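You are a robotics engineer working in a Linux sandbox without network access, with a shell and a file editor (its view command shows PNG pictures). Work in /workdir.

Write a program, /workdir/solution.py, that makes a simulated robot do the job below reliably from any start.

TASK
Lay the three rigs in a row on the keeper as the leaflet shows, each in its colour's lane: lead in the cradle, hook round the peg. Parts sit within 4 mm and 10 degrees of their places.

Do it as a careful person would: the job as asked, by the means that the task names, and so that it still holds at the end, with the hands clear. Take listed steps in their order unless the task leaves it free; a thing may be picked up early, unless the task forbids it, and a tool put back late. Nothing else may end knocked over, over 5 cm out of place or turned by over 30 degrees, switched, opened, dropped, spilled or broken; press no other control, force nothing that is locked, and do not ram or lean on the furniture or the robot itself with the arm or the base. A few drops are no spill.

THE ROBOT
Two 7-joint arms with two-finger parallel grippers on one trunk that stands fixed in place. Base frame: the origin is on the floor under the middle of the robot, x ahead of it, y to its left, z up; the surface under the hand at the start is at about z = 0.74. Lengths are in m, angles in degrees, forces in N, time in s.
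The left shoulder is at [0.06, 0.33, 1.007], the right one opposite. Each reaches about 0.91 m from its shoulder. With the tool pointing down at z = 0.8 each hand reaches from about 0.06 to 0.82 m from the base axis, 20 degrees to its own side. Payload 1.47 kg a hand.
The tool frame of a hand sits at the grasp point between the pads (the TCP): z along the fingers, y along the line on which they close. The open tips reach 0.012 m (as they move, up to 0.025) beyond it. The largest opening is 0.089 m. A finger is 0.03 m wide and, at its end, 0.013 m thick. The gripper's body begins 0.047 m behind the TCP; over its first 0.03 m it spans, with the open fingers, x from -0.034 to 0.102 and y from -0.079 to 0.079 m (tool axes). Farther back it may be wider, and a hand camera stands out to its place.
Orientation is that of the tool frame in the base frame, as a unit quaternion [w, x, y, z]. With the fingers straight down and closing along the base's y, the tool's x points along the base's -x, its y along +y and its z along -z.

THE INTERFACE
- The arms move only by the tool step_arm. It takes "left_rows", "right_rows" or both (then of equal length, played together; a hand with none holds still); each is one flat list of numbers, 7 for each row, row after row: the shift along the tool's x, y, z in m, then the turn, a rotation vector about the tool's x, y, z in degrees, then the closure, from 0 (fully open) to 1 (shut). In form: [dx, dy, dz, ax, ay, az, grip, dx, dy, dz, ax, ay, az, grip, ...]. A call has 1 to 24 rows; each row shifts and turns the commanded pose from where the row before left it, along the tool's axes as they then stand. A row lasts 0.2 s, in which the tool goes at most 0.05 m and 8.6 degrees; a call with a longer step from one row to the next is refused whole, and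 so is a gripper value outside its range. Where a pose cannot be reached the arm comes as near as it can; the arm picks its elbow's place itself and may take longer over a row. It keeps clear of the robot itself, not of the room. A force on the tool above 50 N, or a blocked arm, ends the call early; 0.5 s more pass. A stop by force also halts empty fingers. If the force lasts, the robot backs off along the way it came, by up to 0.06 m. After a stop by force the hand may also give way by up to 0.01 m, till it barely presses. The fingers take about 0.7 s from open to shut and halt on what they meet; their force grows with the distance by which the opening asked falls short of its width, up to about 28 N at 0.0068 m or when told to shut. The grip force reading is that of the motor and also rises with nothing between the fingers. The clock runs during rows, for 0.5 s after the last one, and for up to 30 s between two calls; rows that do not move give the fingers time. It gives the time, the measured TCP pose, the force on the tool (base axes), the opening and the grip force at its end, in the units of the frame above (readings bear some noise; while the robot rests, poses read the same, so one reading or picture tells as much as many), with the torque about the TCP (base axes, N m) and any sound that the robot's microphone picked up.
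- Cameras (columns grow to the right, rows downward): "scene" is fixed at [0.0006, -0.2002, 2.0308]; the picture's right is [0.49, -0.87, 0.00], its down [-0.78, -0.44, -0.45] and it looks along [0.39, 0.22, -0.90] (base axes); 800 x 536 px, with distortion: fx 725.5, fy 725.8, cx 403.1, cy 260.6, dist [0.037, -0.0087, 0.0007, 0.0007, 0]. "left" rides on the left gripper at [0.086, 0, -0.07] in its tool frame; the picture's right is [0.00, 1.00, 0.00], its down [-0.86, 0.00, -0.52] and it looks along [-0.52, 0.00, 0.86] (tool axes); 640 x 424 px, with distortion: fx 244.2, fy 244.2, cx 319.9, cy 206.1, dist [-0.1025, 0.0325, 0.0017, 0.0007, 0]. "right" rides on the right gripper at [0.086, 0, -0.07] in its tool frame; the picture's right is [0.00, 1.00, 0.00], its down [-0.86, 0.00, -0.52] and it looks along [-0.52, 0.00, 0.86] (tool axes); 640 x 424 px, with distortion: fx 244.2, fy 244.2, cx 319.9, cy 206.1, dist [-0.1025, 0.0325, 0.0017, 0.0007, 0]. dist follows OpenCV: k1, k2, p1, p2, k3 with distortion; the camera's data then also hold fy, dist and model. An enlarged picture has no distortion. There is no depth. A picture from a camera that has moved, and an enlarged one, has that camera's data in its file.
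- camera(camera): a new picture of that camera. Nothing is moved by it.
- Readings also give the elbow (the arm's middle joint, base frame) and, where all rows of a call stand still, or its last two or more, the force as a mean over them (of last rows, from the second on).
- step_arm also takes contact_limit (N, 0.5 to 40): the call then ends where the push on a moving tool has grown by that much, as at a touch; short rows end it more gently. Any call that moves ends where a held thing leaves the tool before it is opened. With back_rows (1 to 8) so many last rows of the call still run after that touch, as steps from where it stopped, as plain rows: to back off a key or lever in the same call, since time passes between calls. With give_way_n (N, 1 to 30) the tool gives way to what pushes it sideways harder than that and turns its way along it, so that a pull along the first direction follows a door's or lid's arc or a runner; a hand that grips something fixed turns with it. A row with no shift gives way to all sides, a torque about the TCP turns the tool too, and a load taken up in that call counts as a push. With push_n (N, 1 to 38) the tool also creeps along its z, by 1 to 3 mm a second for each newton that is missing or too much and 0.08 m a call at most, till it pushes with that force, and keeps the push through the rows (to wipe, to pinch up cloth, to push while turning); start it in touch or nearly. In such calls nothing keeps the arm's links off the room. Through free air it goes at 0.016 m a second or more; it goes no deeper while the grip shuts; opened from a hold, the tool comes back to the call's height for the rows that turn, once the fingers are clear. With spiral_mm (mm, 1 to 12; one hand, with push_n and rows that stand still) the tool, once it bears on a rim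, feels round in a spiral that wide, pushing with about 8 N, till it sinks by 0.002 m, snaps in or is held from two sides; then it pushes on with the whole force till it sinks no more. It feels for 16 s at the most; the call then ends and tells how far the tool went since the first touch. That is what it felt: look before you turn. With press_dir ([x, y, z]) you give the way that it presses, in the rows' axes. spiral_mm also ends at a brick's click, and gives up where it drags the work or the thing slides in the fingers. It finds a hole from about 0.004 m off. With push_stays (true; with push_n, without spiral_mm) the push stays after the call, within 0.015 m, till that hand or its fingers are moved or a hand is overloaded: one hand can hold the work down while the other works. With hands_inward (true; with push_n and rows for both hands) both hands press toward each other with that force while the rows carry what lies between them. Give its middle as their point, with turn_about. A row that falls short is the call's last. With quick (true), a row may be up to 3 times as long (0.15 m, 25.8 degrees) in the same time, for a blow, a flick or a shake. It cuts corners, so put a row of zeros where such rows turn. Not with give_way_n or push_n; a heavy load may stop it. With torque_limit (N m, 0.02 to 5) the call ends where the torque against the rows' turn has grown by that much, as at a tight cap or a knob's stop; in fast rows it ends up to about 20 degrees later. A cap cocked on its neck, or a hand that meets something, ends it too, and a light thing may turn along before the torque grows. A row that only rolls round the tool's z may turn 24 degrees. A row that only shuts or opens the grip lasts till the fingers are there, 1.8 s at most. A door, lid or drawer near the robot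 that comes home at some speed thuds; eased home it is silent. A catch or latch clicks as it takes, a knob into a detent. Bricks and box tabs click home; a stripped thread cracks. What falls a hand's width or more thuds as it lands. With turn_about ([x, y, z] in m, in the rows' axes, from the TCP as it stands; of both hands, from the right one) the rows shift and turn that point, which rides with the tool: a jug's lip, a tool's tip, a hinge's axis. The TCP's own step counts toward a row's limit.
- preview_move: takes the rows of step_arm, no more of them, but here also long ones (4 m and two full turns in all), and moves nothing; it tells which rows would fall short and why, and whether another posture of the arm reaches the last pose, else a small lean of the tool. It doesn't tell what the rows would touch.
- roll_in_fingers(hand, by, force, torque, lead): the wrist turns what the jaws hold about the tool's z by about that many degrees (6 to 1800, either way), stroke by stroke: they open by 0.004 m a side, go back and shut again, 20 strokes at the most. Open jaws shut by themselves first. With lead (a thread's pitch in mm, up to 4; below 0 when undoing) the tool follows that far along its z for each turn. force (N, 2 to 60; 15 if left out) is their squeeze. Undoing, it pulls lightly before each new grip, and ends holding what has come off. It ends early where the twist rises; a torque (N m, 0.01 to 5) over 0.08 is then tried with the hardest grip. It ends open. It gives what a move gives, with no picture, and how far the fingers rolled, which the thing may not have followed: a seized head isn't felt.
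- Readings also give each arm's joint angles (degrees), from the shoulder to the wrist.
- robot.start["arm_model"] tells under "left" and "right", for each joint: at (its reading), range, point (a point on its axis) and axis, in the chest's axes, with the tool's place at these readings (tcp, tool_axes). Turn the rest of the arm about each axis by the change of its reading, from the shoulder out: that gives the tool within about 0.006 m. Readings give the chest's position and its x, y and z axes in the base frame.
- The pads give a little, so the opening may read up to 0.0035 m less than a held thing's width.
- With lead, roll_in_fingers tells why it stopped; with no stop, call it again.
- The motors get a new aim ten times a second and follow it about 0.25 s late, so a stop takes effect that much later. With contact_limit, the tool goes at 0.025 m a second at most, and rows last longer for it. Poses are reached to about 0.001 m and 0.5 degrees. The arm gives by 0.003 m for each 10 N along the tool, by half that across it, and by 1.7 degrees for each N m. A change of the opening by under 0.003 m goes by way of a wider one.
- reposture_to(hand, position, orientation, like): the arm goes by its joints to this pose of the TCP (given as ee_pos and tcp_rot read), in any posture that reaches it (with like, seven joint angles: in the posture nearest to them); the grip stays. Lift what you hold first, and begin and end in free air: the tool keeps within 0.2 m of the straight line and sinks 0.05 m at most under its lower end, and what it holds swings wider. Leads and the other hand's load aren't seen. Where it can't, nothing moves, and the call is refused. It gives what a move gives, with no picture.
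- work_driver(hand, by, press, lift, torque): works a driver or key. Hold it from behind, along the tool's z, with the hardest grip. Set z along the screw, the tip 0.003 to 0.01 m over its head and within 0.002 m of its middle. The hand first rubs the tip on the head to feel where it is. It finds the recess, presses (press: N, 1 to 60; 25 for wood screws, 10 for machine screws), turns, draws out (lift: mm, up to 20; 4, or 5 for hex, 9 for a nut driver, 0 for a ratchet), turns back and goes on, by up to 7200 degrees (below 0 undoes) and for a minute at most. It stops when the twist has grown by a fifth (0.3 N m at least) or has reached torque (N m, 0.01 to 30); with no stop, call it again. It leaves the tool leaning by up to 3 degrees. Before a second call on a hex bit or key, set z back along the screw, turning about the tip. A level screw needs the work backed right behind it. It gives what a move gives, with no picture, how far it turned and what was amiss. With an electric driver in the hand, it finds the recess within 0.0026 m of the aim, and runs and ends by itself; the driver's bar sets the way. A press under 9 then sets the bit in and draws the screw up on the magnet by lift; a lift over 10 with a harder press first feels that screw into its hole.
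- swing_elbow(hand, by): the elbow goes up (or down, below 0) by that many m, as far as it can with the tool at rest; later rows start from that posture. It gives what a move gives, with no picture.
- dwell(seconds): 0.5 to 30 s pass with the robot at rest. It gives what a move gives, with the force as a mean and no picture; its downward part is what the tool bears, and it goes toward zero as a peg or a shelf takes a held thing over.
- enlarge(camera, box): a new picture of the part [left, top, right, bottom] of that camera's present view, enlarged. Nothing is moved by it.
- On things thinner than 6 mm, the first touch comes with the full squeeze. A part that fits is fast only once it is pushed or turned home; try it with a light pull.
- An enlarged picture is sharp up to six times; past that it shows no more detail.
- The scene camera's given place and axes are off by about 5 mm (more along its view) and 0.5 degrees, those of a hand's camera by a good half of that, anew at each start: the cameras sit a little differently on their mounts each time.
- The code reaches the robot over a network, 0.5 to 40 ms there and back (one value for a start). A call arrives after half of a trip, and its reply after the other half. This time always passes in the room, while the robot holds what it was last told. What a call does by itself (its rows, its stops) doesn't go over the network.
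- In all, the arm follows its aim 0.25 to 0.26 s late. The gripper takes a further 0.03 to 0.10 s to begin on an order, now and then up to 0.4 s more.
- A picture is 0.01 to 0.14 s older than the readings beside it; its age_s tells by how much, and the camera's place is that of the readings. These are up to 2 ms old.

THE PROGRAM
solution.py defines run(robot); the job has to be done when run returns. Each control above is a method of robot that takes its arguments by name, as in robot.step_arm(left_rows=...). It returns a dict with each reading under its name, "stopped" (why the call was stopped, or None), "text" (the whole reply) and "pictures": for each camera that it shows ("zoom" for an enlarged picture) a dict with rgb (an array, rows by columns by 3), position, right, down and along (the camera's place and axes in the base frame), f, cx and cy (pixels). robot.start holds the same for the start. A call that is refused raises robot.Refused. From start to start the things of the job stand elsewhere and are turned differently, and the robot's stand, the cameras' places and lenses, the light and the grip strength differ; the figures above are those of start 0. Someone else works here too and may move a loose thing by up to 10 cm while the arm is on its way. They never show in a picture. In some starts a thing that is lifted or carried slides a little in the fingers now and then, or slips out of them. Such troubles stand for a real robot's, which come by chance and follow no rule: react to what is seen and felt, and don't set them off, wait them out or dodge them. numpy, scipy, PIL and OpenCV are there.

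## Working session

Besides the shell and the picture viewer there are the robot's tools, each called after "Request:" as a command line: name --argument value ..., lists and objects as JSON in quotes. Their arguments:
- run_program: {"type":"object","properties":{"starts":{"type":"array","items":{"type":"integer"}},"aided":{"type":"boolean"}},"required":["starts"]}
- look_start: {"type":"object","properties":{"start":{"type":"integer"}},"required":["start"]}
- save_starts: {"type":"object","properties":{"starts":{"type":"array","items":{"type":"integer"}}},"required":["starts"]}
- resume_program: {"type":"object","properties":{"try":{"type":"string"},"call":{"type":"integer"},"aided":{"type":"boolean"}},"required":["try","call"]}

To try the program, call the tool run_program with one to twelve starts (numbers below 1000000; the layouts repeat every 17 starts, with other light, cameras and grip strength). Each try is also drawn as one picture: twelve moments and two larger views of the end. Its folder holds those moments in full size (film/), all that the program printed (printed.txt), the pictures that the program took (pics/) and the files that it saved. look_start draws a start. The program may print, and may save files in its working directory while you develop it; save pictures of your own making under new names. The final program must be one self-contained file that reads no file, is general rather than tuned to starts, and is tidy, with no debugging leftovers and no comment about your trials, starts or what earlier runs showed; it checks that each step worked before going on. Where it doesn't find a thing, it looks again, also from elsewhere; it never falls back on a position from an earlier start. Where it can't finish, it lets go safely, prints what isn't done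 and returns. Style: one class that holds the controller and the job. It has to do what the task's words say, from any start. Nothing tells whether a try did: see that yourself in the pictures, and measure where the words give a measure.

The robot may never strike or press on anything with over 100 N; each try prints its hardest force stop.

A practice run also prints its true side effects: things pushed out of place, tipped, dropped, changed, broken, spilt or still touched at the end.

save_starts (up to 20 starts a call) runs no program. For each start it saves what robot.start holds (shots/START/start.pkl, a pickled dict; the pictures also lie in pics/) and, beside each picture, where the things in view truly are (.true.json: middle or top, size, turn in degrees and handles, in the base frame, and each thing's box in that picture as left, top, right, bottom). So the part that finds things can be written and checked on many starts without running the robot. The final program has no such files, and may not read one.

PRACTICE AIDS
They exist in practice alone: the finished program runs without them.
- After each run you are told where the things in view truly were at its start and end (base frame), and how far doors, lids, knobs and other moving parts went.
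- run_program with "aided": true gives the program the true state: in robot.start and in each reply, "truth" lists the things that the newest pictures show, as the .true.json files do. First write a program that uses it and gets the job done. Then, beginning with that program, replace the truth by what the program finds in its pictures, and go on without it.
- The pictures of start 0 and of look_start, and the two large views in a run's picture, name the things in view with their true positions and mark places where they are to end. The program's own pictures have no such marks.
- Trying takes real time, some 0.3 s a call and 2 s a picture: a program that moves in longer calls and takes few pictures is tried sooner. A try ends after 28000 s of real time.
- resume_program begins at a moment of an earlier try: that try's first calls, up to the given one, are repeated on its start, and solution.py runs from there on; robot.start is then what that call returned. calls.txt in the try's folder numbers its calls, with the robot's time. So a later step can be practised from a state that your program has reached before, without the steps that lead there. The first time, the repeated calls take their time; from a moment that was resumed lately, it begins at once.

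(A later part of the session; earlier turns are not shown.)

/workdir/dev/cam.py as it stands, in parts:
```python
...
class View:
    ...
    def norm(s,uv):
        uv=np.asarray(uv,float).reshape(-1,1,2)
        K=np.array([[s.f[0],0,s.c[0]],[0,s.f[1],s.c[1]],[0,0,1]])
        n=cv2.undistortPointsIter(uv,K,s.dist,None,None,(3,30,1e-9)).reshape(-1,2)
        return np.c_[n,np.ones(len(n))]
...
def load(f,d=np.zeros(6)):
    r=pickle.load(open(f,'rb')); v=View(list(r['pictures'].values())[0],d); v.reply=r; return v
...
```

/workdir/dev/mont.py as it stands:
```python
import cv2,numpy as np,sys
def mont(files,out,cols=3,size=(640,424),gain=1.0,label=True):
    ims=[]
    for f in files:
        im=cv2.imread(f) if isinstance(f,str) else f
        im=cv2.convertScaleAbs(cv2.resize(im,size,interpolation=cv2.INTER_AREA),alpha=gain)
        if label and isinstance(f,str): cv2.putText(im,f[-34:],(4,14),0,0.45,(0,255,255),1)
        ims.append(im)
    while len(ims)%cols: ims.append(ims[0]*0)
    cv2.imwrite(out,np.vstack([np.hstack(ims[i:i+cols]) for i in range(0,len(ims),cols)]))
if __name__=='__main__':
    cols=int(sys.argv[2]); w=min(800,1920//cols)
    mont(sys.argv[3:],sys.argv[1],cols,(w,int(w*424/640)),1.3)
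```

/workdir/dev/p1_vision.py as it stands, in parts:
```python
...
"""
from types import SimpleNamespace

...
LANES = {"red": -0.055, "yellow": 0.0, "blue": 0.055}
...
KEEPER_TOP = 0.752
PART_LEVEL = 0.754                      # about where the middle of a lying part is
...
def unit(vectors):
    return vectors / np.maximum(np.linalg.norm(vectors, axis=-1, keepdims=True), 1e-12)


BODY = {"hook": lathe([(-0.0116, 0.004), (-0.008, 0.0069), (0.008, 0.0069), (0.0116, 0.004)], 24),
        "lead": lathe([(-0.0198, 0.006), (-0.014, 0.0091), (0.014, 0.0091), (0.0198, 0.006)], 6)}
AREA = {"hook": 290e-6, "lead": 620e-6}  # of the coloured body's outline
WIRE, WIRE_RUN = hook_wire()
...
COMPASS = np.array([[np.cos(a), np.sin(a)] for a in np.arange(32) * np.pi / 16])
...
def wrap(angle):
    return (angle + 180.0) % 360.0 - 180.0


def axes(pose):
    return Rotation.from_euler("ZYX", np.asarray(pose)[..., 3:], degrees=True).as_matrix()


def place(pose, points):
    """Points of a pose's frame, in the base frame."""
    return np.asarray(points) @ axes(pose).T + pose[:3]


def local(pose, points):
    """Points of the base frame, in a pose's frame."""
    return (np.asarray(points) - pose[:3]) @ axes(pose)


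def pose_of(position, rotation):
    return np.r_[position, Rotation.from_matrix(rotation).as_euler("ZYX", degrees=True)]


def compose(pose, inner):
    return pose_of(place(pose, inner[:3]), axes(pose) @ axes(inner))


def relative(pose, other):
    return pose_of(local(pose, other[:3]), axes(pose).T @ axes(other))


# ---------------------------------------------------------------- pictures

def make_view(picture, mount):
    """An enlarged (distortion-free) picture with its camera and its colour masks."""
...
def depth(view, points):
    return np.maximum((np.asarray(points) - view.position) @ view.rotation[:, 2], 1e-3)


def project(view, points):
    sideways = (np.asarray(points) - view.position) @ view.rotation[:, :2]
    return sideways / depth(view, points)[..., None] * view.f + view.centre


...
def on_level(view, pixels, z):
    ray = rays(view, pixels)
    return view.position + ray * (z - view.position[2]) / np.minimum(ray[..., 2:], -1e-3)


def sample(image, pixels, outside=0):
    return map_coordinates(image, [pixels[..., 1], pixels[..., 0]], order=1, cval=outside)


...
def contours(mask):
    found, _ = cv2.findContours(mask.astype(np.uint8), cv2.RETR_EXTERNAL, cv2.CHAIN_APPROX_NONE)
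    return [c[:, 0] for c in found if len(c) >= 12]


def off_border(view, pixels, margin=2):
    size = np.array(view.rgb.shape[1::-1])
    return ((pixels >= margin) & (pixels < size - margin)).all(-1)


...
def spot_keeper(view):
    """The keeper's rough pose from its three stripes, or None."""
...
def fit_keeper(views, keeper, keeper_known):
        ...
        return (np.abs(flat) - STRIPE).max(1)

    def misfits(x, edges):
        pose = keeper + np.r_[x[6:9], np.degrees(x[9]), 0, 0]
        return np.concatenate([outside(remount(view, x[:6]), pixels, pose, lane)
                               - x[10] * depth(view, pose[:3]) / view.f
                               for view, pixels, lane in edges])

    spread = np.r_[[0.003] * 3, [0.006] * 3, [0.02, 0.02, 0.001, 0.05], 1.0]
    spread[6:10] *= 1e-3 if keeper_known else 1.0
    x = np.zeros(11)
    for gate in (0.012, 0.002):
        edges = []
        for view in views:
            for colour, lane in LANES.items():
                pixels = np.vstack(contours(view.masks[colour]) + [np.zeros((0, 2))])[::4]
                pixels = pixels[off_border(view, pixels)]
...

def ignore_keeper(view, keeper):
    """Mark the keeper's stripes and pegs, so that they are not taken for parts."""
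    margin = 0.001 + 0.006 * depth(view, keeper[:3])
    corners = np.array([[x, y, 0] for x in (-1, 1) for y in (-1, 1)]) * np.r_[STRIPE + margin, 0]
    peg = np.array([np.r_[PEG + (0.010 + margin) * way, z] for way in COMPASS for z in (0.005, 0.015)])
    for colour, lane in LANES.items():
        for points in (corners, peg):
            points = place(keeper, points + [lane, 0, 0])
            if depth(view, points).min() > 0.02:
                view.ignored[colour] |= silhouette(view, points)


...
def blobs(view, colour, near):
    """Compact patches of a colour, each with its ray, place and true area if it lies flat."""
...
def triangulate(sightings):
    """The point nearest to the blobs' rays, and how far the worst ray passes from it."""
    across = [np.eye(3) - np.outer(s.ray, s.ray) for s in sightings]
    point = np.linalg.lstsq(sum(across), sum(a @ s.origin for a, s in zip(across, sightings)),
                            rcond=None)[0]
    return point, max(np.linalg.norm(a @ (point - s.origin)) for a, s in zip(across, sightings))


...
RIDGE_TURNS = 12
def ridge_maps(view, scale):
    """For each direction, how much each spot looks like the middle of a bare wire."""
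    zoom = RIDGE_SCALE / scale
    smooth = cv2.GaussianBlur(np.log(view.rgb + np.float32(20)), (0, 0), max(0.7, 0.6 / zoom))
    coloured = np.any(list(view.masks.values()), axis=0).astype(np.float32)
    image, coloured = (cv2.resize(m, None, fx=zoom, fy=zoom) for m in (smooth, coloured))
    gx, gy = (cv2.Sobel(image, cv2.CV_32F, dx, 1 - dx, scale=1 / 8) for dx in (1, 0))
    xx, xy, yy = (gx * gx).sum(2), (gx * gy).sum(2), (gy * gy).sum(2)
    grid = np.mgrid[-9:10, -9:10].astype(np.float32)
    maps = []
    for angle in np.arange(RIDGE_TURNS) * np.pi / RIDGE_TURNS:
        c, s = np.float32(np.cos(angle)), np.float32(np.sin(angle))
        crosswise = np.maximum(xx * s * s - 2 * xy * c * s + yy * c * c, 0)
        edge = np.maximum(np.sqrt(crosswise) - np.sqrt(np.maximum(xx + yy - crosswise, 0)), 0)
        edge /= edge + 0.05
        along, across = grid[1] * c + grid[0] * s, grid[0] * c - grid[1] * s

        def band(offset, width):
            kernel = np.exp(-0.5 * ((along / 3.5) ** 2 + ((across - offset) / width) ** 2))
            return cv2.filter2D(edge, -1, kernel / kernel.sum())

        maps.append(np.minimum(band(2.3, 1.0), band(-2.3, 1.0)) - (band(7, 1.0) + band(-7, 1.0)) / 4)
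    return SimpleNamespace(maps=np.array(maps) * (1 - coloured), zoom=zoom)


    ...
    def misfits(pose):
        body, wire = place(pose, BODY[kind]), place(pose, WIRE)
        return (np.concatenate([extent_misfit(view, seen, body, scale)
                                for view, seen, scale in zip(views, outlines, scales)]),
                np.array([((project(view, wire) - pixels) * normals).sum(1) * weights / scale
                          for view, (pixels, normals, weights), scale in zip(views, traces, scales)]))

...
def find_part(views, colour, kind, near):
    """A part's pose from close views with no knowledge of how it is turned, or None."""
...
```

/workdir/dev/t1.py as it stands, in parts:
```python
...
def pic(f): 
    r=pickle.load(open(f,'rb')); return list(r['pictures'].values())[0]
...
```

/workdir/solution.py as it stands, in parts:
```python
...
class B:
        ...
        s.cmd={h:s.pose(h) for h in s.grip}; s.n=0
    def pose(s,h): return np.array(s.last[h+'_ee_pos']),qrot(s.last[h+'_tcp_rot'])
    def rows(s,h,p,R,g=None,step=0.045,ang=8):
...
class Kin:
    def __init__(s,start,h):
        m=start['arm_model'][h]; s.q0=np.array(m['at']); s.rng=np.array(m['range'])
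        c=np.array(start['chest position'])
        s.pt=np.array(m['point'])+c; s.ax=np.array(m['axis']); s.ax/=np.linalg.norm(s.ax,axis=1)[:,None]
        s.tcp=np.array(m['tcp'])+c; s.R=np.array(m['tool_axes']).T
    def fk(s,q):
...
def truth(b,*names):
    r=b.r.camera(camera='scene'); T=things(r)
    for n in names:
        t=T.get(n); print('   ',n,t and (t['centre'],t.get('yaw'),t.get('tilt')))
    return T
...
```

```bash
cd /workdir; python3 - <<'E'
s=open('dev/p1_vision.py').read()
a=s.index("        def band(offset, width):"); b=s.index("    return SimpleNamespace(maps=")
s=s[:a]+'''        bands = []
        for offset in (2.3, -2.3, 7, -7):
            kernel = np.maximum(np.exp(-0.5 * ((along / 3.5) ** 2 + (across - offset) ** 2)) - 0.05, 0)
            bands.append(cv2.filter2D(edge, -1, (kernel / kernel.sum()).astype(np.float32)))
        maps.append(np.minimum(bands[0], bands[1]) - (bands[2] + bands[3]) / 4)
'''+s[b:]
s=s.replace("np.arange(RIDGE_TURNS) * np.pi / RIDGE_TURNS:","np.arange(RIDGE_TURNS) * np.pi / RIDGE_TURNS:")
s=s.replace("\n\n        bands = []","\n        bands = []")
# keeper fit: plain priors, reweighted edges
a=s.index("    spread = np.r_[[0.003] * 3"); b=s.index("def ignore_keeper")
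s=s[:a]+'''    spread = np.r_[[0.003] * 3, [0.006] * 3, [0.02, 0.02, 0.0005, 0.05], 1.0]
    spread[6:10] *= 1e-3 if keeper_known else 1.0
    x, edges = np.zeros(11), []
    for view in views:
        for colour, lane in LANES.items():
            pixels = np.vstack(contours(view.masks[colour]) + [np.zeros((0, 2))])[::4]
            pixels = pixels[off_border(view, pixels)]
            edges.append((view, pixels[np.abs(misfits(x, [(view, pixels, lane)])) < 0.015], lane))
    if sum(len(pixels) for _, pixels, _ in edges) < 150:
        return np.zeros(6), keeper, np.inf
    for scatter in (0.008, 0.003, 0.001, 0.0005, 0.0003, 0.0003):
        weights = 1 / (1 + (misfits(x, edges) / scatter) ** 2) / 0.0006
        x = least_squares(lambda x: np.r_[misfits(x, edges) * weights, x / spread], x, x_scale=spread).x
    return x[:6], keeper + np.r_[x[6:9], np.degrees(x[9]), 0, 0], np.median(np.abs(misfits(x, edges)))


'''+s[b:]
open('dev/p1_vision.py','w').write(s)
E
python3 dev/t2.py hook | head -3; python3 - <<'E'
import sys; sys.path.insert(0,'/workdir/dev')
from t1 import *
v=make_view(pic('data/s0/red_hook0.pkl'),np.zeros(6)); t=time.time(); r=ridge_maps(v,4500); print(time.time()-t,r.maps.shape,r.maps.dtype,cv2.getNumThreads())
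E
```

```text
 0 | R dy1 p-0 r15 t15/13 m0.17 w1.00 | L dy0 p-3 r17 t17/13 m0.68 w0.68 | R dy1 p-0 r14 t14/13 m0.26 w1.00 3.4
 1 | L dy2 p6 r14 t15/14 m1.86 w0.67 | R dy-0 p12 r-104 t104/105 m0.24 w0.79 | R dy-0 p-0 r16 t16/14 m0.27 w1.00 3.7
 2 | R dy-5 p20 r-20 t28/18 m3.44 w0.54 | R dy-5 p12 r-18 t21/14 m2.99 w0.59 | L dy-1 p3 r14 t14/13 m1.30 w0.61 3.9
1.0234158039093018 (12, 234, 356) float32 2
```

```bash
cd /workdir; python3 - <<'E'
import cv2,numpy as np,time
from scipy import ndimage as ndi
im=np.random.rand(234,356).astype(np.float32)
for n in (19,11,9):
    k=np.random.rand(n,n).astype(np.float32); t=time.time()
    for i in range(10): cv2.filter2D(im,-1,k)
    print(n,(time.time()-t)*100)
M=np.float32([[1,0,.5],[0,1,2.2]]); t=time.time()
for i in range(10): cv2.warpAffine(im,M,(356,234))
print('warp',(time.time()-t)*100)
k=np.zeros((19,19),np.float32); k[8:12]=1; t=time.time()
for i in range(10): ndi.correlate(im,k)
print('ndi',(time.time()-t)*100); t=time.time()
from scipy.signal import fftconvolve
for i in range(10): fftconvolve(im,k,'same')
print('fft',(time.time()-t)*100)
E
uptime
```

```text
19 24.28436279296875
11 0.6923437118530273
9 0.4651069641113281
warp 0.43487548828125
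ndi 6.738901138305664
fft 86.22510433197021
 08:47:13 up  1:09,  0 users,  load average: 0.92, 0.89, 0.66
```

```bash
cd /workdir; python3 - <<'E'
s=open('dev/p1_vision.py').read()
a=s.index("        along, across = grid[1]"); b=s.index("        maps.append(np.minimum")
s=s[:a]+'''        along, across = grid[1] * c + grid[0] * s, grid[0] * c - grid[1] * s
        kernel = np.exp(-0.5 * ((along / 4) ** 2 + (across / 0.9) ** 2)).round(3)
        edge = cv2.filter2D(edge, -1, kernel / kernel.sum())
        bands = [cv2.warpAffine(edge, np.float32([[1, 0, -s * offset], [0, 1, c * offset]]), edge.shape[::-1])
                 for offset in (2.3, -2.3, 7, -7)]
'''+s[b:]
s=s.replace("np.mgrid[-9:10, -9:10]","np.mgrid[-5:6, -5:6]")
open('dev/p1_vision.py','w').write(s)
E
python3 dev/t2.py hook | head -4
cat > dev/p2_job.py <<'E'


# ---------------------------------------------------------------- the robot and the job

FLIP = np.diag([1.0, -1.0, -1.0])       # between a hand's frame and its tool frame
TIP = 0.025                             # finger tips beyond the TCP
FULL_OPENING = 0.089
ROW_TIME, MAX_ROWS = 0.2, 24
UP = np.array([0, 0, 1.0, 0, 0, 0])
SIDE = {"left": -1, "right": 1}
REST = {"left": np.array([0.30, 0.52, 1.055, 0, 0, 0]), "right": np.array([0.42, -0.25, 1.05, 60, 0, 0])}
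LONGEST_STRETCH = 0.638                 # from shoulder to wrist

RADIUS = {"hook": 0.007, "lead": 0.008}                 # height of a lying part's axis
WIDTH = {"hook": (0.010, 0.017), "lead": (0.013, 0.022)}  # openings that mean it is held
EYE = {"hook": np.array([-0.020, 0, 0]), "lead": np.array([0.025, 0, 0])}
HANG = {"hook": 0.252, "lead": 0.273}   # how far the rest of the rig hangs below the held part
TETHER = 0.200                          # greatest distance between the eyes that leaves the braid slack
SEAT = {"hook": np.array([0, 0.104, 0.007, 90, 0, 0]), "lead": np.array([0, -0.1205, 0.008, 90, 0, 0])}
POST_TOP = {"hook": 0.010, "lead": 0.012}
BEND = np.array([0.032, -0.012, 0])     # middle of the hook's bend
RESTING_ROLL = 14.0                     # a lying hook leans on its point


class RigJob:
    """Controls the arms and does the job."""

    def __init__(self, robot):
        self.robot = robot
        self.state = robot.start
        self.model = robot.start["arm_model"]
        self.chest = np.array(robot.start["chest position"])
        self.closure = {hand: 0.0 for hand in SIDE}
        self.mount = {}
        self.keeper = None
        self.views = []
        self.at = {colour: {} for colour in LANES}
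        self.seated = {colour: set() for colour in LANES}
        self.misses = {colour: 0 for colour in LANES}

    # ------------------------------------------------------------ arm geometry

    def pose(self, hand):
        w, x, y, z = self.state[hand + "_tcp_rot"]
        rotation = Rotation.from_quat([x, y, z, w]).as_matrix() @ FLIP
        tips = np.array(self.state[hand + "_ee_pos"]) - TIP * rotation[:, 2]
        return pose_of(tips, rotation)

    def shoulder(self, hand):
        return self.chest + self.model[hand]["point"][0]

    def wrist(self, hand, pose):
        """The wrist's place as seen from the shoulder."""
        return place(pose, [0, 0, TIP + 0.247]) - self.shoulder(hand)

    def heading(self, hand, pose):
        x, y, _ = self.wrist(hand, pose)
        return np.degrees(np.arctan2(y, x))

    def stretch(self, hand, pose):
        x, y, z = self.wrist(hand, pose)
        return np.hypot(np.hypot(x, y) - 0.076, z)

    def unwound(self, hand, pose, limit=166):
        """The pose with its yaw counted, and kept, within the range of the last joint."""
        heading = self.heading(hand, pose)
        return np.r_[pose[:3], heading + np.clip(wrap(pose[3] - heading), -limit, limit), pose[4:]]

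    def leaned(self, hand, pose):
        """The pose with the hand leaning outward as far as the reach needs, and that lean."""
        heading = np.radians(self.heading(hand, pose))
        for lean in range(0, 41):
            turn = Rotation.from_rotvec(lean * np.array([np.sin(heading), -np.cos(heading), 0]), degrees=True)
            result = pose_of(pose[:3], turn.as_matrix() @ axes(pose))
            if self.stretch(hand, result) <= LONGEST_STRETCH:
                break
        return result, lean

    def posture(self, hand, position, rotation, guess):
        """Joint angles for a tool pose with the elbow upright over the arm's plane."""
        model = self.model[hand]
        points = np.array(model["point"]) + self.chest
        joint_axes = unit(np.array(model["axis"]))

        def error(free):
            turns = Rotation.from_rotvec(joint_axes * (np.insert(free, 2, 0) - model["at"])[:, None], degrees=True)
            tcp, tool = self.chest + model["tcp"], np.array(model["tool_axes"]).T
            for point, turn in zip(points[::-1], turns.as_matrix()[::-1]):
                tcp, tool = point + turn @ (tcp - point), turn @ tool
            return np.r_[10 * (tcp - position), (tool - rotation).ravel()]

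        return np.insert(least_squares(error, guess, x_scale=50, max_nfev=40).x, 2, 0)

    # ------------------------------------------------------------ motion

    def travel(self, hand, target):
        """Go through free air by the joints, which also brings the elbow upright."""
        target = self.unwound(hand, self.leaned(hand, target)[0])
        position, rotation = place(target, [0, 0, TIP]), axes(target) @ FLIP
        heading = self.heading(hand, target)
        guess = [SIDE[hand] * heading, 10, 110, 0, 60, SIDE[hand] * (heading - target[3])]
        x, y, z, w = Rotation.from_matrix(rotation).as_quat().tolist()
        try:
            self.state = self.robot.reposture_to(hand=hand, position=position.tolist(), orientation=[w, x, y, z],
                                                 like=self.posture(hand, position, rotation, guess).tolist())
        except self.robot.Refused:
            return self.glide(hand, target)
        return not self.state["stopped"]

    def glide(self, hand, target, speed=0.2, ease=2, pivot=(0, 0, 0), **options):
        """Move the hand's pivot point in a straight line; speed builds up twice over ease rows.

        Returns False if the move was stopped.
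        """
        start, end = self.unwound(hand, self.pose(hand), 180), self.unwound(hand, target)
        start, end = (np.r_[place(pose, pivot), pose[3:]] for pose in (start, end))
        change = end - start
        steps = max(1, np.linalg.norm(change[:3]) / (speed * ROW_TIME), np.linalg.norm(change[3:]) / 7.5)
        legs = int(np.ceil(steps / (MAX_ROWS - 2 * ease + 1)))
        profile = np.ones(int(np.ceil(steps / legs)))
        profile = np.convolve(np.convolve(profile, np.ones(ease)), np.ones(ease))
        for leg in range(legs):
            path = start + change * (leg + np.cumsum(profile)[:, None] / profile.sum()) / legs
            path[:, :3] -= axes(path) @ pivot
            if not self.follow(hand, path, **options):
                return False
        return True

    def follow(self, hand, path, **options):
        rows, last = [], self.pose(hand)
        for pose in path:
            tool = axes(last) @ FLIP
            shift = (place(pose, [0, 0, TIP]) - place(last, [0, 0, TIP])) @ tool
            turn = Rotation.from_matrix(tool.T @ axes(pose) @ FLIP).as_rotvec(degrees=True)
            rows += [*shift.tolist(), *turn.tolist(), self.closure[hand]]
            last = pose
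        self.state = self.robot.step_arm(**{hand + "_rows": rows}, **options)
        return not self.state["stopped"]

    def wait(self, hand, rows=2):
        self.state = self.robot.step_arm(**{hand + "_rows": [0, 0, 0, 0, 0, 0, self.closure[hand]] * rows})

    def set_opening(self, hand, opening):
        self.closure[hand] = float(np.clip(1 - opening / FULL_OPENING, 0, 1))
        self.wait(hand, 1)

    def rise(self, hand, height, **options):
        target = self.pose(hand) + height * UP
        return self.glide(hand, self.leaned(hand, target)[0], **options)

    def approach(self, hand, target):
        """Go to a pose above the work without passing low over anything on the way."""
        target = self.leaned(hand, target)[0]
        start, end = self.unwound(hand, self.pose(hand), 180), self.unwound(hand, target)
        if np.linalg.norm(end[:2] - start[:2]) < 0.12 and abs(end[3] - start[3]) < 35:
            if start[2] < end[2] - 0.02:
                self.rise(hand, end[2] - start[2])
            return self.glide(hand, target)
        clear = PART_LEVEL + 0.13
        if start[2] < clear - 0.01:
            self.rise(hand, clear - start[2])
        if not self.travel(hand, np.r_[target[:2], max(target[2], clear), target[3:]]):
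            return False
        return target[2] >= clear or self.glide(hand, target)

    def lower(self, hand, target, speed=0.012):
        """Go gently to a pose, or until a touch; returns how far above it the hand stays."""
        self.glide(hand, target, speed=speed, ease=1, contact_limit=2.5)
        return self.pose(hand)[2] - target[2]

    def holds(self, hand, kind):
        narrowest, widest = WIDTH[kind]
        return self.closure[hand] == 1 and narrowest < self.state[hand + "_width"] < widest

    def use(self, hand):
        """Make room for this hand, and see that its camera is calibrated."""
        other = "left" if hand == "right" else "right"
        if np.linalg.norm(self.pose(other)[:3] - REST[other][:3]) > 0.02:
            self.approach(other, REST[other])
        if hand not in self.mount:
            self.calibrate(hand)

    # ------------------------------------------------------------ looking

    def look(self, hand, point, half):
        """An enlarged view that reaches about half metres round a point."""
        self.wait(hand)
        lens = self.robot.start["pictures"][hand]
        rows, columns = lens["rgb"].shape[:2]
        x, y, z = local(self.pose(hand), point) - [0.086, 0, TIP + 0.07]
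        ahead = max(-0.515 * x - 0.857 * z, 0.02)
        flat = np.array([-y, 0.515 * z - 0.857 * x]) / ahead
        flat *= 1 + lens["dist"][0] * min(flat @ flat, 1.5)
        size = np.clip(lens["f"] * half / ahead, rows / 12, rows / 2) * np.array([columns / rows, 1])
        middle = np.clip(flat * lens["f"] + [lens["cx"], lens["cy"]], size, [columns, rows] - size)
        box = np.r_[middle - size, middle + size].round().astype(int).tolist()
        self.state = self.robot.enlarge(camera=hand, box=box)
        view = make_view(self.state["pictures"]["zoom"], self.mount.get(hand, np.zeros(6)))
        if self.keeper is not None:
            ignore_keeper(view, self.keeper)
        return view

    def look_down(self, hand, point, height, half, yaw=90, slant=15):
        """A view of a point from a camera this high over it."""
        pose = np.r_[0, 0, 0, yaw, slant - 31, 0]
        along = axes(pose) @ [-0.515, 0, -0.857]
        pose[:3] = point + along * height / along[2] - place(pose, [0.086, 0, TIP + 0.07])
        self.approach(hand, pose)
        return self.look(hand, point, half)

    def find_keeper(self):
        for x, y in ((0.45, -0.28), (0.45, -0.10), (0.35, -0.28), (0.55, -0.20), (0.45, 0.10)):
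            view = self.look_down("right", np.array([x, y, KEEPER_TOP]), 0.44, 0.24)
            self.keeper = spot_keeper(view)
            if self.keeper is not None:
                return
        raise RuntimeError("the keeper was not found")

    def calibrate(self, hand):
        """Find the error of a hand camera's mount, and the keeper's exact pose, from the stripes."""
        stations = {"right": ((0, 0.30, 10), (90, 0.21, 28), (90, 0.34, 5), (-90, 0.21, 28), (-90, 0.27, 5)),
                    "left": ((150, 0.30, 38), (110, 0.30, 42))}[hand]
        views = []
        for _ in range(2):
            views += [self.look_down(hand, self.keeper[:3], height, 0.10, yaw, slant)
                      for yaw, height, slant in stations]
            mount, keeper, misfit = fit_keeper(views, self.keeper, bool(self.mount))
            if misfit < 0.0008:
                self.mount[hand], self.keeper = mount, keeper
                return
        raise RuntimeError("the keeper's stripes could not be measured")

    def survey(self, colour):
        """Find both parts of a rig, as patches on which two views agree; notes the others too."""
        self.use("right")
        self.views = []
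        spots = [(0.40, 0.11), (0.54, 0.11)] + [place(self.keeper, [x, 0.08, 0])[:2] for x in (0.05, -0.07)]
        spots += [(0.36, 0.27), (0.52, 0.24), (0.32, -0.05), (0.58, -0.05)]
        for x, y in spots:
            self.views.append(self.look_down("right", np.array([x, y, PART_LEVEL]), 0.44, 0.27))
            for each in LANES:
                seen = match_parts(self.views, each)
                self.at[each] = seen if each == colour else {**self.at[each], **seen}
            if len(self.at[colour]) == 2:
                return True
        return False

    def grip_yaw(self, hand, kind, pose, facing):
        """The hand's yaw for a part: camera at its front, or if free, toward the robot's side."""
        if facing:
            return pose[3]

        def drawback(yaw):
            return np.cos(np.radians(yaw)) + 2 * (abs(wrap(yaw - self.heading(hand, pose))) > 172)

        return min(pose[3], pose[3] + 180, key=drawback)

    def examine(self, hand, colour, kind, facing=False):
        """Measure a lying part from two close views and stay above it; None if it is not there."""
        pose = self.at[colour][kind]
        for _ in range(3):
            yaw, views = self.grip_yaw(hand, kind, pose, facing), []
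            for aside in (0.045 if np.sin(np.radians(yaw)) > 0 else -0.045, 0):
                hover = compose(np.r_[pose[:3], yaw, 0, 0], np.array([-0.025, aside, 0.06, 0, 0, 0]))
                self.approach(hand, hover)
                views.append(self.look(hand, place(pose, BEND / 3 * (kind == "hook")), 0.055))
            fit = find_part(views, colour, kind, pose[:3])
            if fit is None:
                break
            if fit.misfit < 0.0008 and fit.wire > 0.55:
                self.at[colour][kind] = fit.pose
                return fit.pose
            pose = fit.pose
        del self.at[colour][kind]
        return None

    def in_hand(self, hand, colour, kind, held):
        """Where the held part now sits in the hand's frame, or None if it has moved a lot."""
        view = self.look(hand, place(compose(self.pose(hand), held), BEND / 2 * (kind == "hook")), 0.036)
        spread = np.array([0.003, 0.003, 0.001, 5, 5, 8])
        fit = fit_part([view], colour, kind, compose(self.pose(hand), held), spread)
        return relative(self.pose(hand), fit.pose) if fit.misfit < 0.0008 and fit.wire > 0.45 else None

    # ------------------------------------------------------------ handling

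    def pick(self, hand, colour, kind, pose, facing, bite, roll=0.0):
        """Pinch a part with the tips bite below its axis; returns its pose in the hand, or None."""
        yaw = self.grip_yaw(hand, kind, pose, facing)
        along = np.cos(np.radians(yaw - pose[3]))
        self.set_opening(hand, 2 * RADIUS[kind] + 0.017)
        for shift, lean in ((0, 0), (-0.009, 0), (0.009, 0), (0, 14), (0, -14)):
            grip = np.r_[place(pose, [shift, 0, 0]), yaw, along * np.clip(pose[4], -12, 12) / 2, roll + lean]
            grip = compose(self.leaned(hand, grip)[0], -bite * UP)
            if not self.glide(hand, compose(grip, 0.022 * UP), speed=0.12):
                break
            short = self.lower(hand, grip)
            if self.state["stopped"]:
                if short > bite - 0.0012:
                    self.rise(hand, 0.015)
                    continue
                self.rise(hand, 0.0005)
            self.set_opening(hand, 0)
            self.wait(hand)
            if not self.holds(hand, kind):
                break
            held = relative(self.pose(hand), pose)
            return np.r_[held[0], 0, held[2], 0 if along > 0 else 180, held[4:]]
        self.release(hand, kind)
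        return None

    def release(self, hand, kind):
        self.set_opening(hand, 2 * RADIUS[kind] + 0.008)
        self.wait(hand, 1)
        self.glide(hand, compose(self.pose(hand), 0.045 * UP), speed=0.08)
        self.set_opening(hand, 0.06)

    def put_down(self, hand, kind, held, spot):
        """Lay the held part at a level pose, a hook turned as nearly right side up as can be."""
        turn = np.clip(wrap(RESTING_ROLL - held[5]), -38, 38) if kind == "hook" else 0
        along = np.cos(np.radians(held[3]))
        target = np.r_[spot[:3], spot[3] - held[3], along * np.clip(-held[4], -15, 15), along * turn]
        target = compose(self.leaned(hand, target)[0], np.r_[-held[:3], 0, 0, 0])
        fingers = place(target, [[x, y, 0] for x in (-0.015, 0.015) for y in (-0.026, 0.026)])
        part = place(compose(target, held), np.vstack([BODY[kind]] + [WIRE] * (kind == "hook")))
        lowest = min(fingers[:, 2].min(), part[:, 2].min())
        target[2] += spot[2] - RADIUS[kind] - lowest
        self.glide(hand, target + 0.018 * UP, speed=0.1)
        if self.holds(hand, kind):
            self.lower(hand, target - 0.012 * UP)
            self.rise(hand, 0.001)
        laid = self.holds(hand, kind)
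        pose = compose(self.pose(hand), held)
        self.release(hand, kind)
        return pose if laid else None

    def carry(self, hand, colour, kind, held, landing, bow, spot):
        """Lift a rig by the held part, land the hanging one, then lay the held one at spot.

        The braid is paid out by way of the point bow. Moves with the rig hanging are eased over
        one period of its swing, so that it does not swing.
        """
        other = "lead" if kind == "hook" else "hook"
        eye = place(held, EYE[kind])
        start_yaw, end_yaw = self.pose(hand)[3], spot[3] - held[3]
        below = self.at[colour][other][:3].copy()
        out = below[:2] - self.shoulder(hand)[:2]
        below[:2] -= unit(out) * max(np.linalg.norm(out) - 0.66, 0)
        high = KEEPER_TOP + HANG[kind] + 0.05
        touch = landing + [0, 0, HANG[kind]]
        topple = touch + 0.06 * unit(spot[:3] - landing) * [1, 1, 0] - [0, 0, 0.05]
        route = [(place(self.pose(hand), eye) + [0, 0, 0.04], start_yaw, 0.05, 2),
                 (below + [0, 0, 0.185], start_yaw, 0.12, 2),
                 (np.r_[below[:2], high], start_yaw, 0.05, 5),
                 (np.r_[landing[0], below[1], high], start_yaw, 0.2, 5),
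                 (np.r_[landing[:2], high], end_yaw, 0.2, 5),
                 (touch - [0, 0, 0.003], end_yaw, 0.06, 3),
                 (topple, end_yaw, 0.06, 2),
                 (bow, end_yaw, 0.1, 2),
                 (spot[:3] + [0, 0, 0.04], end_yaw, 0.1, 2)]
        self.at[colour], self.seated[colour] = {}, set()
        for point, yaw, speed, ease in route:
            target = self.leaned(hand, np.r_[point, yaw, 0, 0])[0]
            self.glide(hand, compose(target, np.r_[-eye, 0, 0, 0]), speed, ease, eye)
            if not self.holds(hand, kind):
                self.release(hand, kind)
                return False
        pose = self.put_down(hand, kind, held, spot)
        if pose is not None:
            way = unit(topple - touch)
            self.at[colour] = {kind: pose, other: np.r_[landing + 0.02 * way * [1, 1, 0] + [0, 0, RADIUS[other]],
                                                        np.degrees(np.arctan2(way[1], way[0])), 0, 0]}
        return pose is not None

    # ------------------------------------------------------------ the job

    def seat_of(self, colour, kind):
        return compose(self.keeper, SEAT[kind] + [LANES[colour], 0, 0, 0, 0, 0])

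    def stage_of(self, colour):
        """Where a rig waits beside its stripe: the lead's landing, the braid's bow, the hook."""
        x = LANES[colour] + 0.024
        return (place(self.keeper, [x, -0.062, 0]), place(self.keeper, [x + 0.075, 0.02, 0.10]),
                compose(self.keeper, np.array([x, 0.035, RADIUS["hook"], 118, 0, 0])))

    def hand_for(self, pose):
        """The right hand if it reaches, else the one that has to lean less."""
        leans = {hand: self.leaned(hand, np.r_[pose[:3], 0, 0, 0])[1] for hand in ("right", "left")}
        return "right" if leans["right"] <= 4 else min(leans, key=leans.get)

    def free_layout(self, hand, colour):
        """The clearest place that both hands reach for laying a rig out straight."""
        clutter = clutter_map(self.views[:2], self.keeper)
        best, least = None, np.inf
        for x in np.arange(-0.08, 0.081, 0.02):
            for y in np.arange(0.23, 0.55, 0.02):
                for way in COMPASS[::4]:
                    ends = np.array([[x, y], [x, y] - 0.19 * way])
                    spot, landing = place(self.keeper, np.c_[ends, [-0.003, -0.003]])
                    far = max(np.linalg.norm((point - self.shoulder(each))[:2]) for point in (spot, landing)
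                              for each in {hand, "right"})
                    if abs(ends[1, 0]) > 0.10 or ends[1, 1] < 0.21:
                        continue
                    cost = clutter(ends) + 20 * max(far - 0.64, 0)
                    if cost < least:
                        best, least = (landing, spot), cost
        landing, spot = best
        return landing, (landing + spot) / 2 + [0, 0, 0.15], spot + [0, 0, RADIUS["hook"]]

    def fetch(self, colour):
        """Bring a rig to its lane, or with the left hand to within the right one's reach."""
        hand = self.hand_for(self.at[colour]["hook"])
        self.use(hand)
        pose = self.examine(hand, colour, "hook")
        if pose is None:
            return False
        held = self.pick(hand, colour, "hook", pose, False, 0.004)
        if held is None:
            return False
        if hand == "right":
            landing, bow, spot = self.stage_of(colour)
        else:
            landing, bow, spot = self.free_layout(hand, colour)
            spot = np.r_[spot, self.heading(hand, np.r_[spot, 0, 0, 0]) + 90 + held[3], 0, 0]
        return self.carry(hand, colour, "hook", held, landing, bow, spot)

    def seat(self, colour, kind):
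        """Take a part that lies near its lane and set it into its place."""
        self.use("right")
        pose = self.examine("right", colour, kind, facing=True)
        if pose is None:
            return False
        seat = self.seat_of(colour, kind)
        bite, roll = (0.002, 7) if kind == "hook" else (0.003, 0)
        held = self.pick("right", colour, kind, pose, True, bite, roll)
        if held is None:
            return False
        del self.at[colour][kind]

        def hand_pose():
            """With the tips on the posts; a hook's bend dips over the peg."""
            hand = np.r_[seat[:4], 0, 0]
            point, goal = np.zeros(3), seat[:3]
            if kind == "hook":
                hand[4:] = np.clip(6 - held[4], -5, 12), np.clip(2 - held[5], -8, 8)
                point, goal = BEND, place(seat, BEND)
            hand[:2] += (goal - place(compose(hand, held), point))[:2]
            hand[2] = self.keeper[2] + POST_TOP[kind]
            return hand

        self.rise("right", 0.03, speed=0.06)
        self.glide("right", hand_pose() + 0.025 * UP, speed=0.1)
        self.glide("right", hand_pose() + 0.014 * UP, speed=0.05)
        if self.holds("right", kind):
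            held = self.in_hand("right", colour, kind, held)
        if held is None or not self.holds("right", kind):
            self.release("right", kind)
            return False
        self.glide("right", hand_pose() + 0.014 * UP, speed=0.05)
        self.lower("right", hand_pose() - 0.001 * UP, speed=0.008)
        self.release("right", kind)
        self.at[colour][kind] = seat
        return self.check(colour, kind)

    def check(self, colour, kind):
        """Measure whether a part sits in its place."""
        seat = self.seat_of(colour, kind)
        self.seated[colour].discard(kind)
        views = []
        for aside in (-0.03, 0.03):
            self.approach("right", compose(seat, np.array([-0.03 * (kind == "hook"), aside, 0.06, 0, 0, 0])))
            views.append(self.look("right", place(seat, BEND / 2 * (kind == "hook")), 0.045))
        fit = find_part(views, colour, kind, seat[:3])
        if fit is None:
            self.at[colour].pop(kind, None)
            return False
        self.at[colour][kind] = fit.pose
        off = relative(seat, fit.pose)
        if np.linalg.norm(off[:3]) < 0.0035 and np.linalg.norm(off[3:6 if kind == "hook" else 5]) < 8:
            self.seated[colour].add(kind)
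        return kind in self.seated[colour]

    def lay(self, colour):
        """Take the next step that a rig needs, until its lead and then its hook are seated."""
        for _ in range(8):
            if len(self.seated[colour]) == 2:
                break
            if len(self.at[colour]) < 2 and not self.survey(colour):
                continue
            hook = self.at[colour]["hook"]
            cradle = place(self.seat_of(colour, "lead"), EYE["lead"])
            if "lead" in self.seated[colour]:
                self.seat(colour, "hook")
            elif np.linalg.norm(place(hook, EYE["hook"]) - cradle) < TETHER:
                self.seat(colour, "lead")
            else:
                self.fetch(colour)

    def run(self):
        self.approach("left", REST["left"])
        self.find_keeper()
        self.calibrate("right")
        for colour in LANES:
            self.lay(colour)
        for hand in SIDE:
            self.approach(hand, REST[hand])
        for colour in LANES:
            for kind in ("lead", "hook"):
                if kind not in self.seated[colour]:
                    print(f"Not done: the {colour} {kind} is not in its place.")


def run(robot):
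    RigJob(robot).run()
E
cat >> dev/p1_vision.py <<'E'


def match_parts(views, colour):
    """Rough poses of a rig's parts, from patches that lie at table height in two overviews."""
    seen = [blobs(view, colour, on_level(view, np.array(view.rgb.shape[1::-1]) / 2, PART_LEVEL))
            for view in views]
    best = {}
    for i, j in combinations(range(len(views)), 2):
        for pair in product(seen[i], seen[j]):
            point, miss = triangulate(pair)
            if miss < 0.004 and abs(point[2] - PART_LEVEL) < 0.022 and pair[0].ray @ pair[1].ray < 0.99:
                oddness = {kind: max(abs(np.log(blob.area / AREA[kind])) for blob in pair) for kind in AREA}
                kind = min(oddness, key=oddness.get)
                if oddness[kind] < best.get(kind, (0.7,))[0]:
                    best[kind] = oddness[kind], point, [views[i], views[j]]
    fits = {kind: find_part(pair, colour, kind, point) for kind, (_, point, pair) in best.items()}
    return {kind: fit.pose for kind, fit in fits.items() if fit is not None}


def clutter_map(views, keeper):
    """A function that tells how many edges lie round a line between two points of the keeper's frame."""
    step, half = 0.002, 0.7
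    xs = np.arange(-half, half, step)
    grid = place(keeper, np.stack([*np.meshgrid(xs, xs, indexing="ij"), np.zeros((len(xs),) * 2)], -1))
    maps = []
    for view in views:
        image = cv2.GaussianBlur(np.log(view.rgb + np.float32(20)), (0, 0), 0.8)
        edges = np.linalg.norm(np.gradient(image, axis=(0, 1)), axis=(0, 3)) > 0.06
        edges = edges + 3.0 * np.any([view.masks[colour] for colour in LANES], axis=0)
        maps.append(sample(edges, project(view, grid), outside=1))
    spread = cv2.GaussianBlur(np.min(maps, axis=0), (0, 0), 0.022 / step)

    def clutter(ends):
        at = ((np.linspace(*ends, 5) + half) / step).astype(int)
        return spread[at[:, 0], at[:, 1]] @ [4, 1, 1, 1, 2]

    return clutter
E
sed -i 's/^from types import SimpleNamespace/from itertools import combinations, product\nfrom types import SimpleNamespace/' dev/p1_vision.py
cat > dev/p3_debug.py <<'E'


# ================= development only =================
import functools, pickle, time as _time, traceback
np.set_printoptions(precision=4, suppress=True, linewidth=200)
_log = open("log.txt", "w"); _job = None; _depth = [0]; _truth = {}; _n = [0]
def _p(*a): print(f"{_job.state['clock']:6.1f}", " " * _depth[0], *a, file=_log, flush=True)
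def _f(x):
    if isinstance(x, np.ndarray) and x.shape == (6,): return "[%.4f %.4f %.4f %.1f %.1f %.1f]" % tuple(x)
    if isinstance(x, SimpleNamespace) and hasattr(x, "misfit"): return f"{_f(x.pose)} m{x.misfit*1000:.2f} w{x.wire:.2f}" + (f" e{x.eye:.2f}" if hasattr(x, "eye") else "")
    if isinstance(x, (str, float, int, bool, type(None))): return str(x)
    return "."
def _tr(colour, kind):
    t = _truth.get(colour + (" beaded hook" if kind == "hook" else " lead weight"))
    if not t: return ""
    a = np.radians(t["yaw"]); c = np.array(t["centre"])
    if kind == "hook": c = c + 0.0122 * np.array([np.cos(a), np.sin(a), 0]) - 0.0092 * np.array([-np.sin(a), np.cos(a), 0]) * np.cos(np.radians(t["tilt"]))
    return f"TRUE {c.round(4)} {wrap(t['yaw'] + 180):.0f} t{t['tilt']}"
def _wrap(name):
    fn = getattr(RigJob, name)
    def w(self, *a, **k):
        _p(name, *[_f(x) for x in a]); _depth[0] += 1
        try: r = fn(self, *a, **k)
        finally: _depth[0] -= 1
        _p(" ->", _f(r)); return r
    setattr(RigJob, name, w)
for _m in "calibrate survey examine in_hand pick put_down carry fetch seat check tow".split():
    if hasattr(RigJob, _m): _wrap(_m)
_look = RigJob.look
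def _look2(self, hand, point, half):
    v = _look(self, hand, point, half); _n[0] += 1; v.n = _n[0]
    t = self.state.get("truth") or []; t = t["things"] if isinstance(t, dict) else t
    _truth.update({x["name"]: x for x in t})
    pickle.dump((self.state["pictures"]["zoom"], self.mount.get(hand), self.keeper, t, self.pose(hand)), open(f"v{v.n:03d}.pkl", "wb"))
    return v
RigJob.look = _look2
_fit = fit_part
def fit_part(views, colour, kind, pose, spread):
    r = _fit(views, colour, kind, pose, spread)
    if depth(views[0], pose[:3]) < 0.3:
        _p("fit", [v.n for v in views], colour, kind, _f(r), _tr(colour, kind))
        for v in views:
            im = v.rgb[..., ::-1].copy()
            cv2.polylines(im, [cv2.convexHull(np.clip(project(v, place(r.pose, BODY[kind])), -5000, 5000).round().astype(np.int32))], True, (255, 0, 255), 1)
            for u in np.clip(project(v, place(r.pose, WIRE)), -5000, 5000) if kind == "hook" else []: cv2.circle(im, tuple(int(x) for x in u.round()), 2, (0, 255, 0), -1)
            cv2.imwrite(f"v{v.n:03d}.jpg", im)
    return r
_fk = fit_keeper
def fit_keeper(views, keeper, known):
    r = _fk(views, keeper, known); _p("keeper", _f(r[1]), (r[0][:3] * 1000).round(1), np.degrees(r[0][3:]).round(2), f"{r[2]*1000:.2f}", _truth.get("rig keeper", {}).get("centre")); return r
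for _m in ("follow", "travel"):
    def _mk(fn, name):
        def w(self, hand, path, **k):
            r = fn(self, hand, path, **k); end = np.atleast_2d(path)[-1]; d = self.pose(hand) - end
            q = self.state[hand + "_joint angles"]
            if self.state["stopped"] or (name == "follow" and np.linalg.norm(d[:3]) > 0.003) or abs(q[2]) > 35:
                _p(name, hand, str(self.state["stopped"])[:70], _f(self.pose(hand)), "off", (d[:3] * 1000).round(1), "F", self.state[hand + "_contact_force"], "w", self.state[hand + "_width"], "J3", q[2])
            return r
        return w
    setattr(RigJob, _m, _mk(getattr(RigJob, _m), _m))
def run(robot):
    global _job
    _job = RigJob(robot)
    try: TEST(_job) if "TEST" in globals() else _job.run()
    except Exception: _p(traceback.format_exc()); print("EXCEPTION")
    print("t", _job.state["clock"], "pics", _n[0])
E
cat > dev/mk.sh <<'E'
#!/bin/sh
cd /workdir; cat dev/p1_vision.py dev/p2_job.py $* > solution.py; python3 -m py_compile solution.py
E
chmod +x dev/mk.sh; dev/mk.sh dev/p3_debug.py; cd dev; python3 - <<'E'
from t1 import *
# overview fit quality from a single survey picture
for s in (0,2,8,11,12):
    v=make_view(pic(f'../data/s{s}/ovz.pkl'),np.zeros(6)); T=pickle.load(open(f'../data/s{s}/truth.pkl','rb')); l=''
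    for c in LANES:
        l+=' '+str([int(b.area*1e6) for b in blobs(v,c,np.array([.45,.1,.75]))])
        t=T[c+' beaded hook']; f=find_part([v],c,'hook',np.array(t['centre']))
        l+=f' {wrap(f.pose[3]-t["yaw"]-180):.0f} r{f.pose[5]:.0f} w{f.wire:.2f}|' if f else ' none|'
    print(s,l)
E
```

```text
 0 | R dy1 p-0 r15 t15/13 m0.17 w1.00 | L dy0 p-3 r17 t18/13 m0.68 w0.68 | R dy1 p-0 r14 t14/13 m0.26 w1.00 0.7
 1 | L dy2 p6 r14 t15/14 m1.86 w0.67 | R dy-0 p12 r-104 t104/105 m0.24 w0.79 | R dy-0 p-0 r16 t16/14 m0.27 w1.00 0.9
 2 | R dy-9 p29 r-31 t41/18 m2.80 w0.35 | R dy-5 p12 r-18 t22/14 m2.98 w0.50 | L dy-1 p3 r14 t14/13 m1.30 w0.61 0.5
 3 | L dy-1 p10 r-58 t58/54 m0.77 w0.86 | R dy-0 p-1 r14 t14/13 m0.38 w0.82 | R dy-1 p0 r15 t15/13 m0.34 w1.00 0.5
0  [671, 293] -3 r0 w0.75| [609, 260] 1 r13 w1.00| [48, 622, 267] -3 r-32 w0.92|
2  [277, 610] 164 r37 w0.54| [342] -5 r45 w1.00| [694, 297] -7 r-3 w0.81|
8  [678, 285] -2 r6 w0.76| [771, 250] 1 r-3 w0.94| [638, 277] 2 r1 w1.00|
11  [259] 0 r-46 w0.91| [704, 270] -2 r36 w0.82| [645, 289] 3 r-37 w0.81|
12  [288, 685] -1 r-69 w0.69| [85, 816, 311] -7 r-51 w0.91| [582, 241] -7 r5 w0.95|
```

Request:
run_program --starts '[5]' --aided true

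```text
start 5: the program crashed; ended at 9 s after 5 calls; force stops 0; side effects: none; picture: runs/008_start5/film.png
truly, at the start (base frame, m): red beaded hook middle [0.378, 0.147, 0.754], turned 139.0 degrees; red lead weight middle [0.451, 0.034, 0.757], turned 177.0 degrees; yellow beaded hook middle [0.349, 0.243, 0.745], turned 1.0 degrees; yellow lead weight middle [0.526, 0.132, 0.748], turned -119.0 degrees; blue beaded hook middle [0.287, 0.153, 0.754], turned 73.0 degrees; blue lead weight middle [0.354, 0.017, 0.758], turned 129.0 degrees; rig parts board middle [0.339, 0.065, 0.747], turned -89.0 degrees; red rig braid middle [0.409, 0.095, 0.75]; blue rig braid middle [0.334, 0.087, 0.75]; yellow rig braid middle [0.466, 0.207, 0.743]; rig leaflet middle [0.722, -0.117, 0.873], turned -98.0 degrees; rig keeper middle [0.36, -0.33, 0.753], turned -90.0 degrees
truly, at the end (base frame, m): red beaded hook middle [0.378, 0.147, 0.754], turned 139.0 degrees; red lead weight middle [0.451, 0.034, 0.757], turned 177.0 degrees; yellow beaded hook middle [0.349, 0.243, 0.745], turned 1.0 degrees; yellow lead weight middle [0.526, 0.132, 0.748], turned -119.0 degrees; blue beaded hook middle [0.287, 0.153, 0.754], turned 73.0 degrees; blue lead weight middle [0.354, 0.017, 0.758], turned 129.0 degrees; blue rig braid middle [0.334, 0.087, 0.75]; rig parts board middle [0.339, 0.065, 0.747], turned -89.0 degrees
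Traceback (most recent call last):
  File "solution.py", line 1033, in run
    try: TEST(_job) if "TEST" in globals() else _job.run()
                                                ~~~~~~~~^^
  File "solution.py", line 956, in run
    self.find_keeper()
    ~~~~~~~~~~~~~~~~^^
  File "solution.py", line 669, in find_keeper
    view = self.look_down("right", np.array([x, y, KEEPER_TOP]), 0.44, 0.24)
  File "solution.py", line 665, in look_down
    return self.look(hand, point, half)
           ~~~~~~~~~^^^^^^^^^^^^^^^^^^^
  File "solution.py", line 1003, in _look2
    pickle.dump((self.state["pictures"]["zoom"], self.mount.get(hand), self.keeper, t, self.pose(hand)), open(f"v{v.n:03d}.pkl", "wb"))
                                                                                       ~~~~~~~~~^^^^^^
  File "solution.py", line 500, in pose
    w, x, y, z = self.state[hand + "_tcp_rot"]
                 ~~~~~~~~~~^^^^^^^^^^^^^^^^^^^
KeyError: 'right_tcp_rot'

During handling of the above exception, another exception occurred:

Traceback (most recent call last):
  File "solution.py", line 1034, in run
    except Exception: _p(traceback.format_exc()); print("EXCEPTION")
                      ~~^^^^^^^^^^^^^^^^^^^^^^^^
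  File "solution.py", line 976, in _p
    def _p(*a): print(f"{_job.state['clock']:6.1f}", " " * _depth[0], *a, file=_log, flush=True)
                         ~~~~~~~~~~^^^^^^^^^
KeyError: 'clock'
```

```bash
cd /workdir; python3 - <<'E'
s=open('dev/p2_job.py').read()
s=s.replace('''        self.state = self.robot.enlarge(camera=hand, box=box)
        view = make_view(self.state["pictures"]["zoom"], self.mount.get(hand, np.zeros(6)))
''','''        picture = self.robot.enlarge(camera=hand, box=box)["pictures"]["zoom"]
        view = make_view(picture, self.mount.get(hand, np.zeros(6)))
''')
open('dev/p2_job.py','w').write(s)
s=open('dev/p3_debug.py').read()
s=s.replace('t = self.state.get("truth") or []','t = _rep[0].get("truth") or []').replace('self.state["pictures"]["zoom"]','_rep[0]["pictures"]["zoom"]')
s=s.replace("    _job = RigJob(robot)\n","""    _job = RigJob(_Spy(robot))
""").replace("def run(robot):","""_rep = [None]
class _Spy:
    def __init__(s, r): s._r = r
    def __getattr__(s, n): return getattr(s._r, n)
    def enlarge(s, **k): _rep[0] = s._r.enlarge(**k); return _rep[0]
def run(robot):""")
open('dev/p3_debug.py','w').write(s)
E
dev/mk.sh dev/p3_debug.py
```

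```text
(no output)
```

Request:
run_program --starts '[5]' --aided true

```text
start 5: the program ran to its end; ended at 17 s after 17 calls; force stops 0; side effects: none; picture: runs/009_start5/film.png
truly, at the start (base frame, m): red beaded hook middle [0.378, 0.147, 0.754], turned 139.0 degrees; red lead weight middle [0.451, 0.034, 0.757], turned 177.0 degrees; yellow beaded hook middle [0.349, 0.243, 0.745], turned 1.0 degrees; yellow lead weight middle [0.526, 0.132, 0.748], turned -119.0 degrees; blue beaded hook middle [0.287, 0.153, 0.754], turned 73.0 degrees; blue lead weight middle [0.354, 0.017, 0.758], turned 129.0 degrees; rig parts board middle [0.339, 0.065, 0.747], turned -89.0 degrees; red rig braid middle [0.409, 0.095, 0.75]; blue rig braid middle [0.334, 0.087, 0.75]; yellow rig braid middle [0.466, 0.207, 0.743]; rig leaflet middle [0.722, -0.117, 0.873], turned -98.0 degrees; rig keeper middle [0.36, -0.33, 0.753], turned -90.0 degrees
truly, at the end (base frame, m): red beaded hook middle [0.378, 0.147, 0.754], turned 139.0 degrees; red lead weight middle [0.451, 0.034, 0.757], turned 177.0 degrees; yellow beaded hook middle [0.349, 0.243, 0.745], turned 1.0 degrees; yellow lead weight middle [0.526, 0.132, 0.748], turned -119.0 degrees; blue beaded hook middle [0.287, 0.153, 0.754], turned 73.0 degrees; blue lead weight middle [0.354, 0.017, 0.758], turned 129.0 degrees; blue rig braid middle [0.334, 0.087, 0.75]; rig parts board middle [0.339, 0.065, 0.747], turned -89.0 degrees
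EXCEPTION
t 17.4 pics 5
```

```bash
cd /workdir; cat runs/009_start5/log.txt | cut -c1-190 | head -120
```

```text
   8.1  follow right None [0.0015 -0.0007 0.9995 90.3 -15.8 -0.1] off [ 1.5 -0.7 -0.5] F [-0.2, -0.2, 0.0] w 0.0887 J3 40.0
   8.1  travel right None [0.0015 -0.0007 0.9995 90.3 -15.8 -0.1] off [ 1.5 -0.7 -0.5] F [-0.2, -0.2, 0.0] w 0.0887 J3 40.0
  10.2  follow right None [0.0007 -0.0010 0.9997 89.9 -15.9 0.0] off [ 0.7 -1.  -0.3] F [0.4, 0.4, 0.0] w 0.0887 J3 40.1
  12.3  follow right None [0.0007 -0.0010 0.9997 89.9 -15.9 0.0] off [ 0.7 -1.  -0.3] F [0.2, 0.0, 0.9] w 0.0887 J3 40.1
  14.4  follow right None [0.0007 -0.0010 0.9997 89.9 -15.9 0.0] off [ 0.7 -1.  -0.3] F [-0.3, 0.3, -0.2] w 0.0887 J3 40.1
  16.4  follow right None [0.0007 -0.0010 0.9997 89.9 -15.9 0.0] off [ 0.7 -1.  -0.3] F [-0.5, 0.0, -1.0] w 0.0887 J3 40.1
  17.4  Traceback (most recent call last):
  File "solution.py", line 1038, in run
    try: TEST(_job) if "TEST" in globals() else _job.run()
                                                ~~~~~~~~^^
  File "solution.py", line 956, in run
    self.find_keeper()
    ~~~~~~~~~~~~~~~~^^
  File "solution.py", line 673, in find_keeper
    raise RuntimeError("the keeper was not found")
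RuntimeError: the keeper was not found
```

```bash
cd /workdir; sed -i 's/pose = np.r_\[0, 0, 0, yaw, slant - 31, 0\]/pose = np.array([0, 0, 0, yaw, slant - 31, 0], float)/' dev/p2_job.py; dev/mk.sh dev/p3_debug.py
```

```text
(no output)
```

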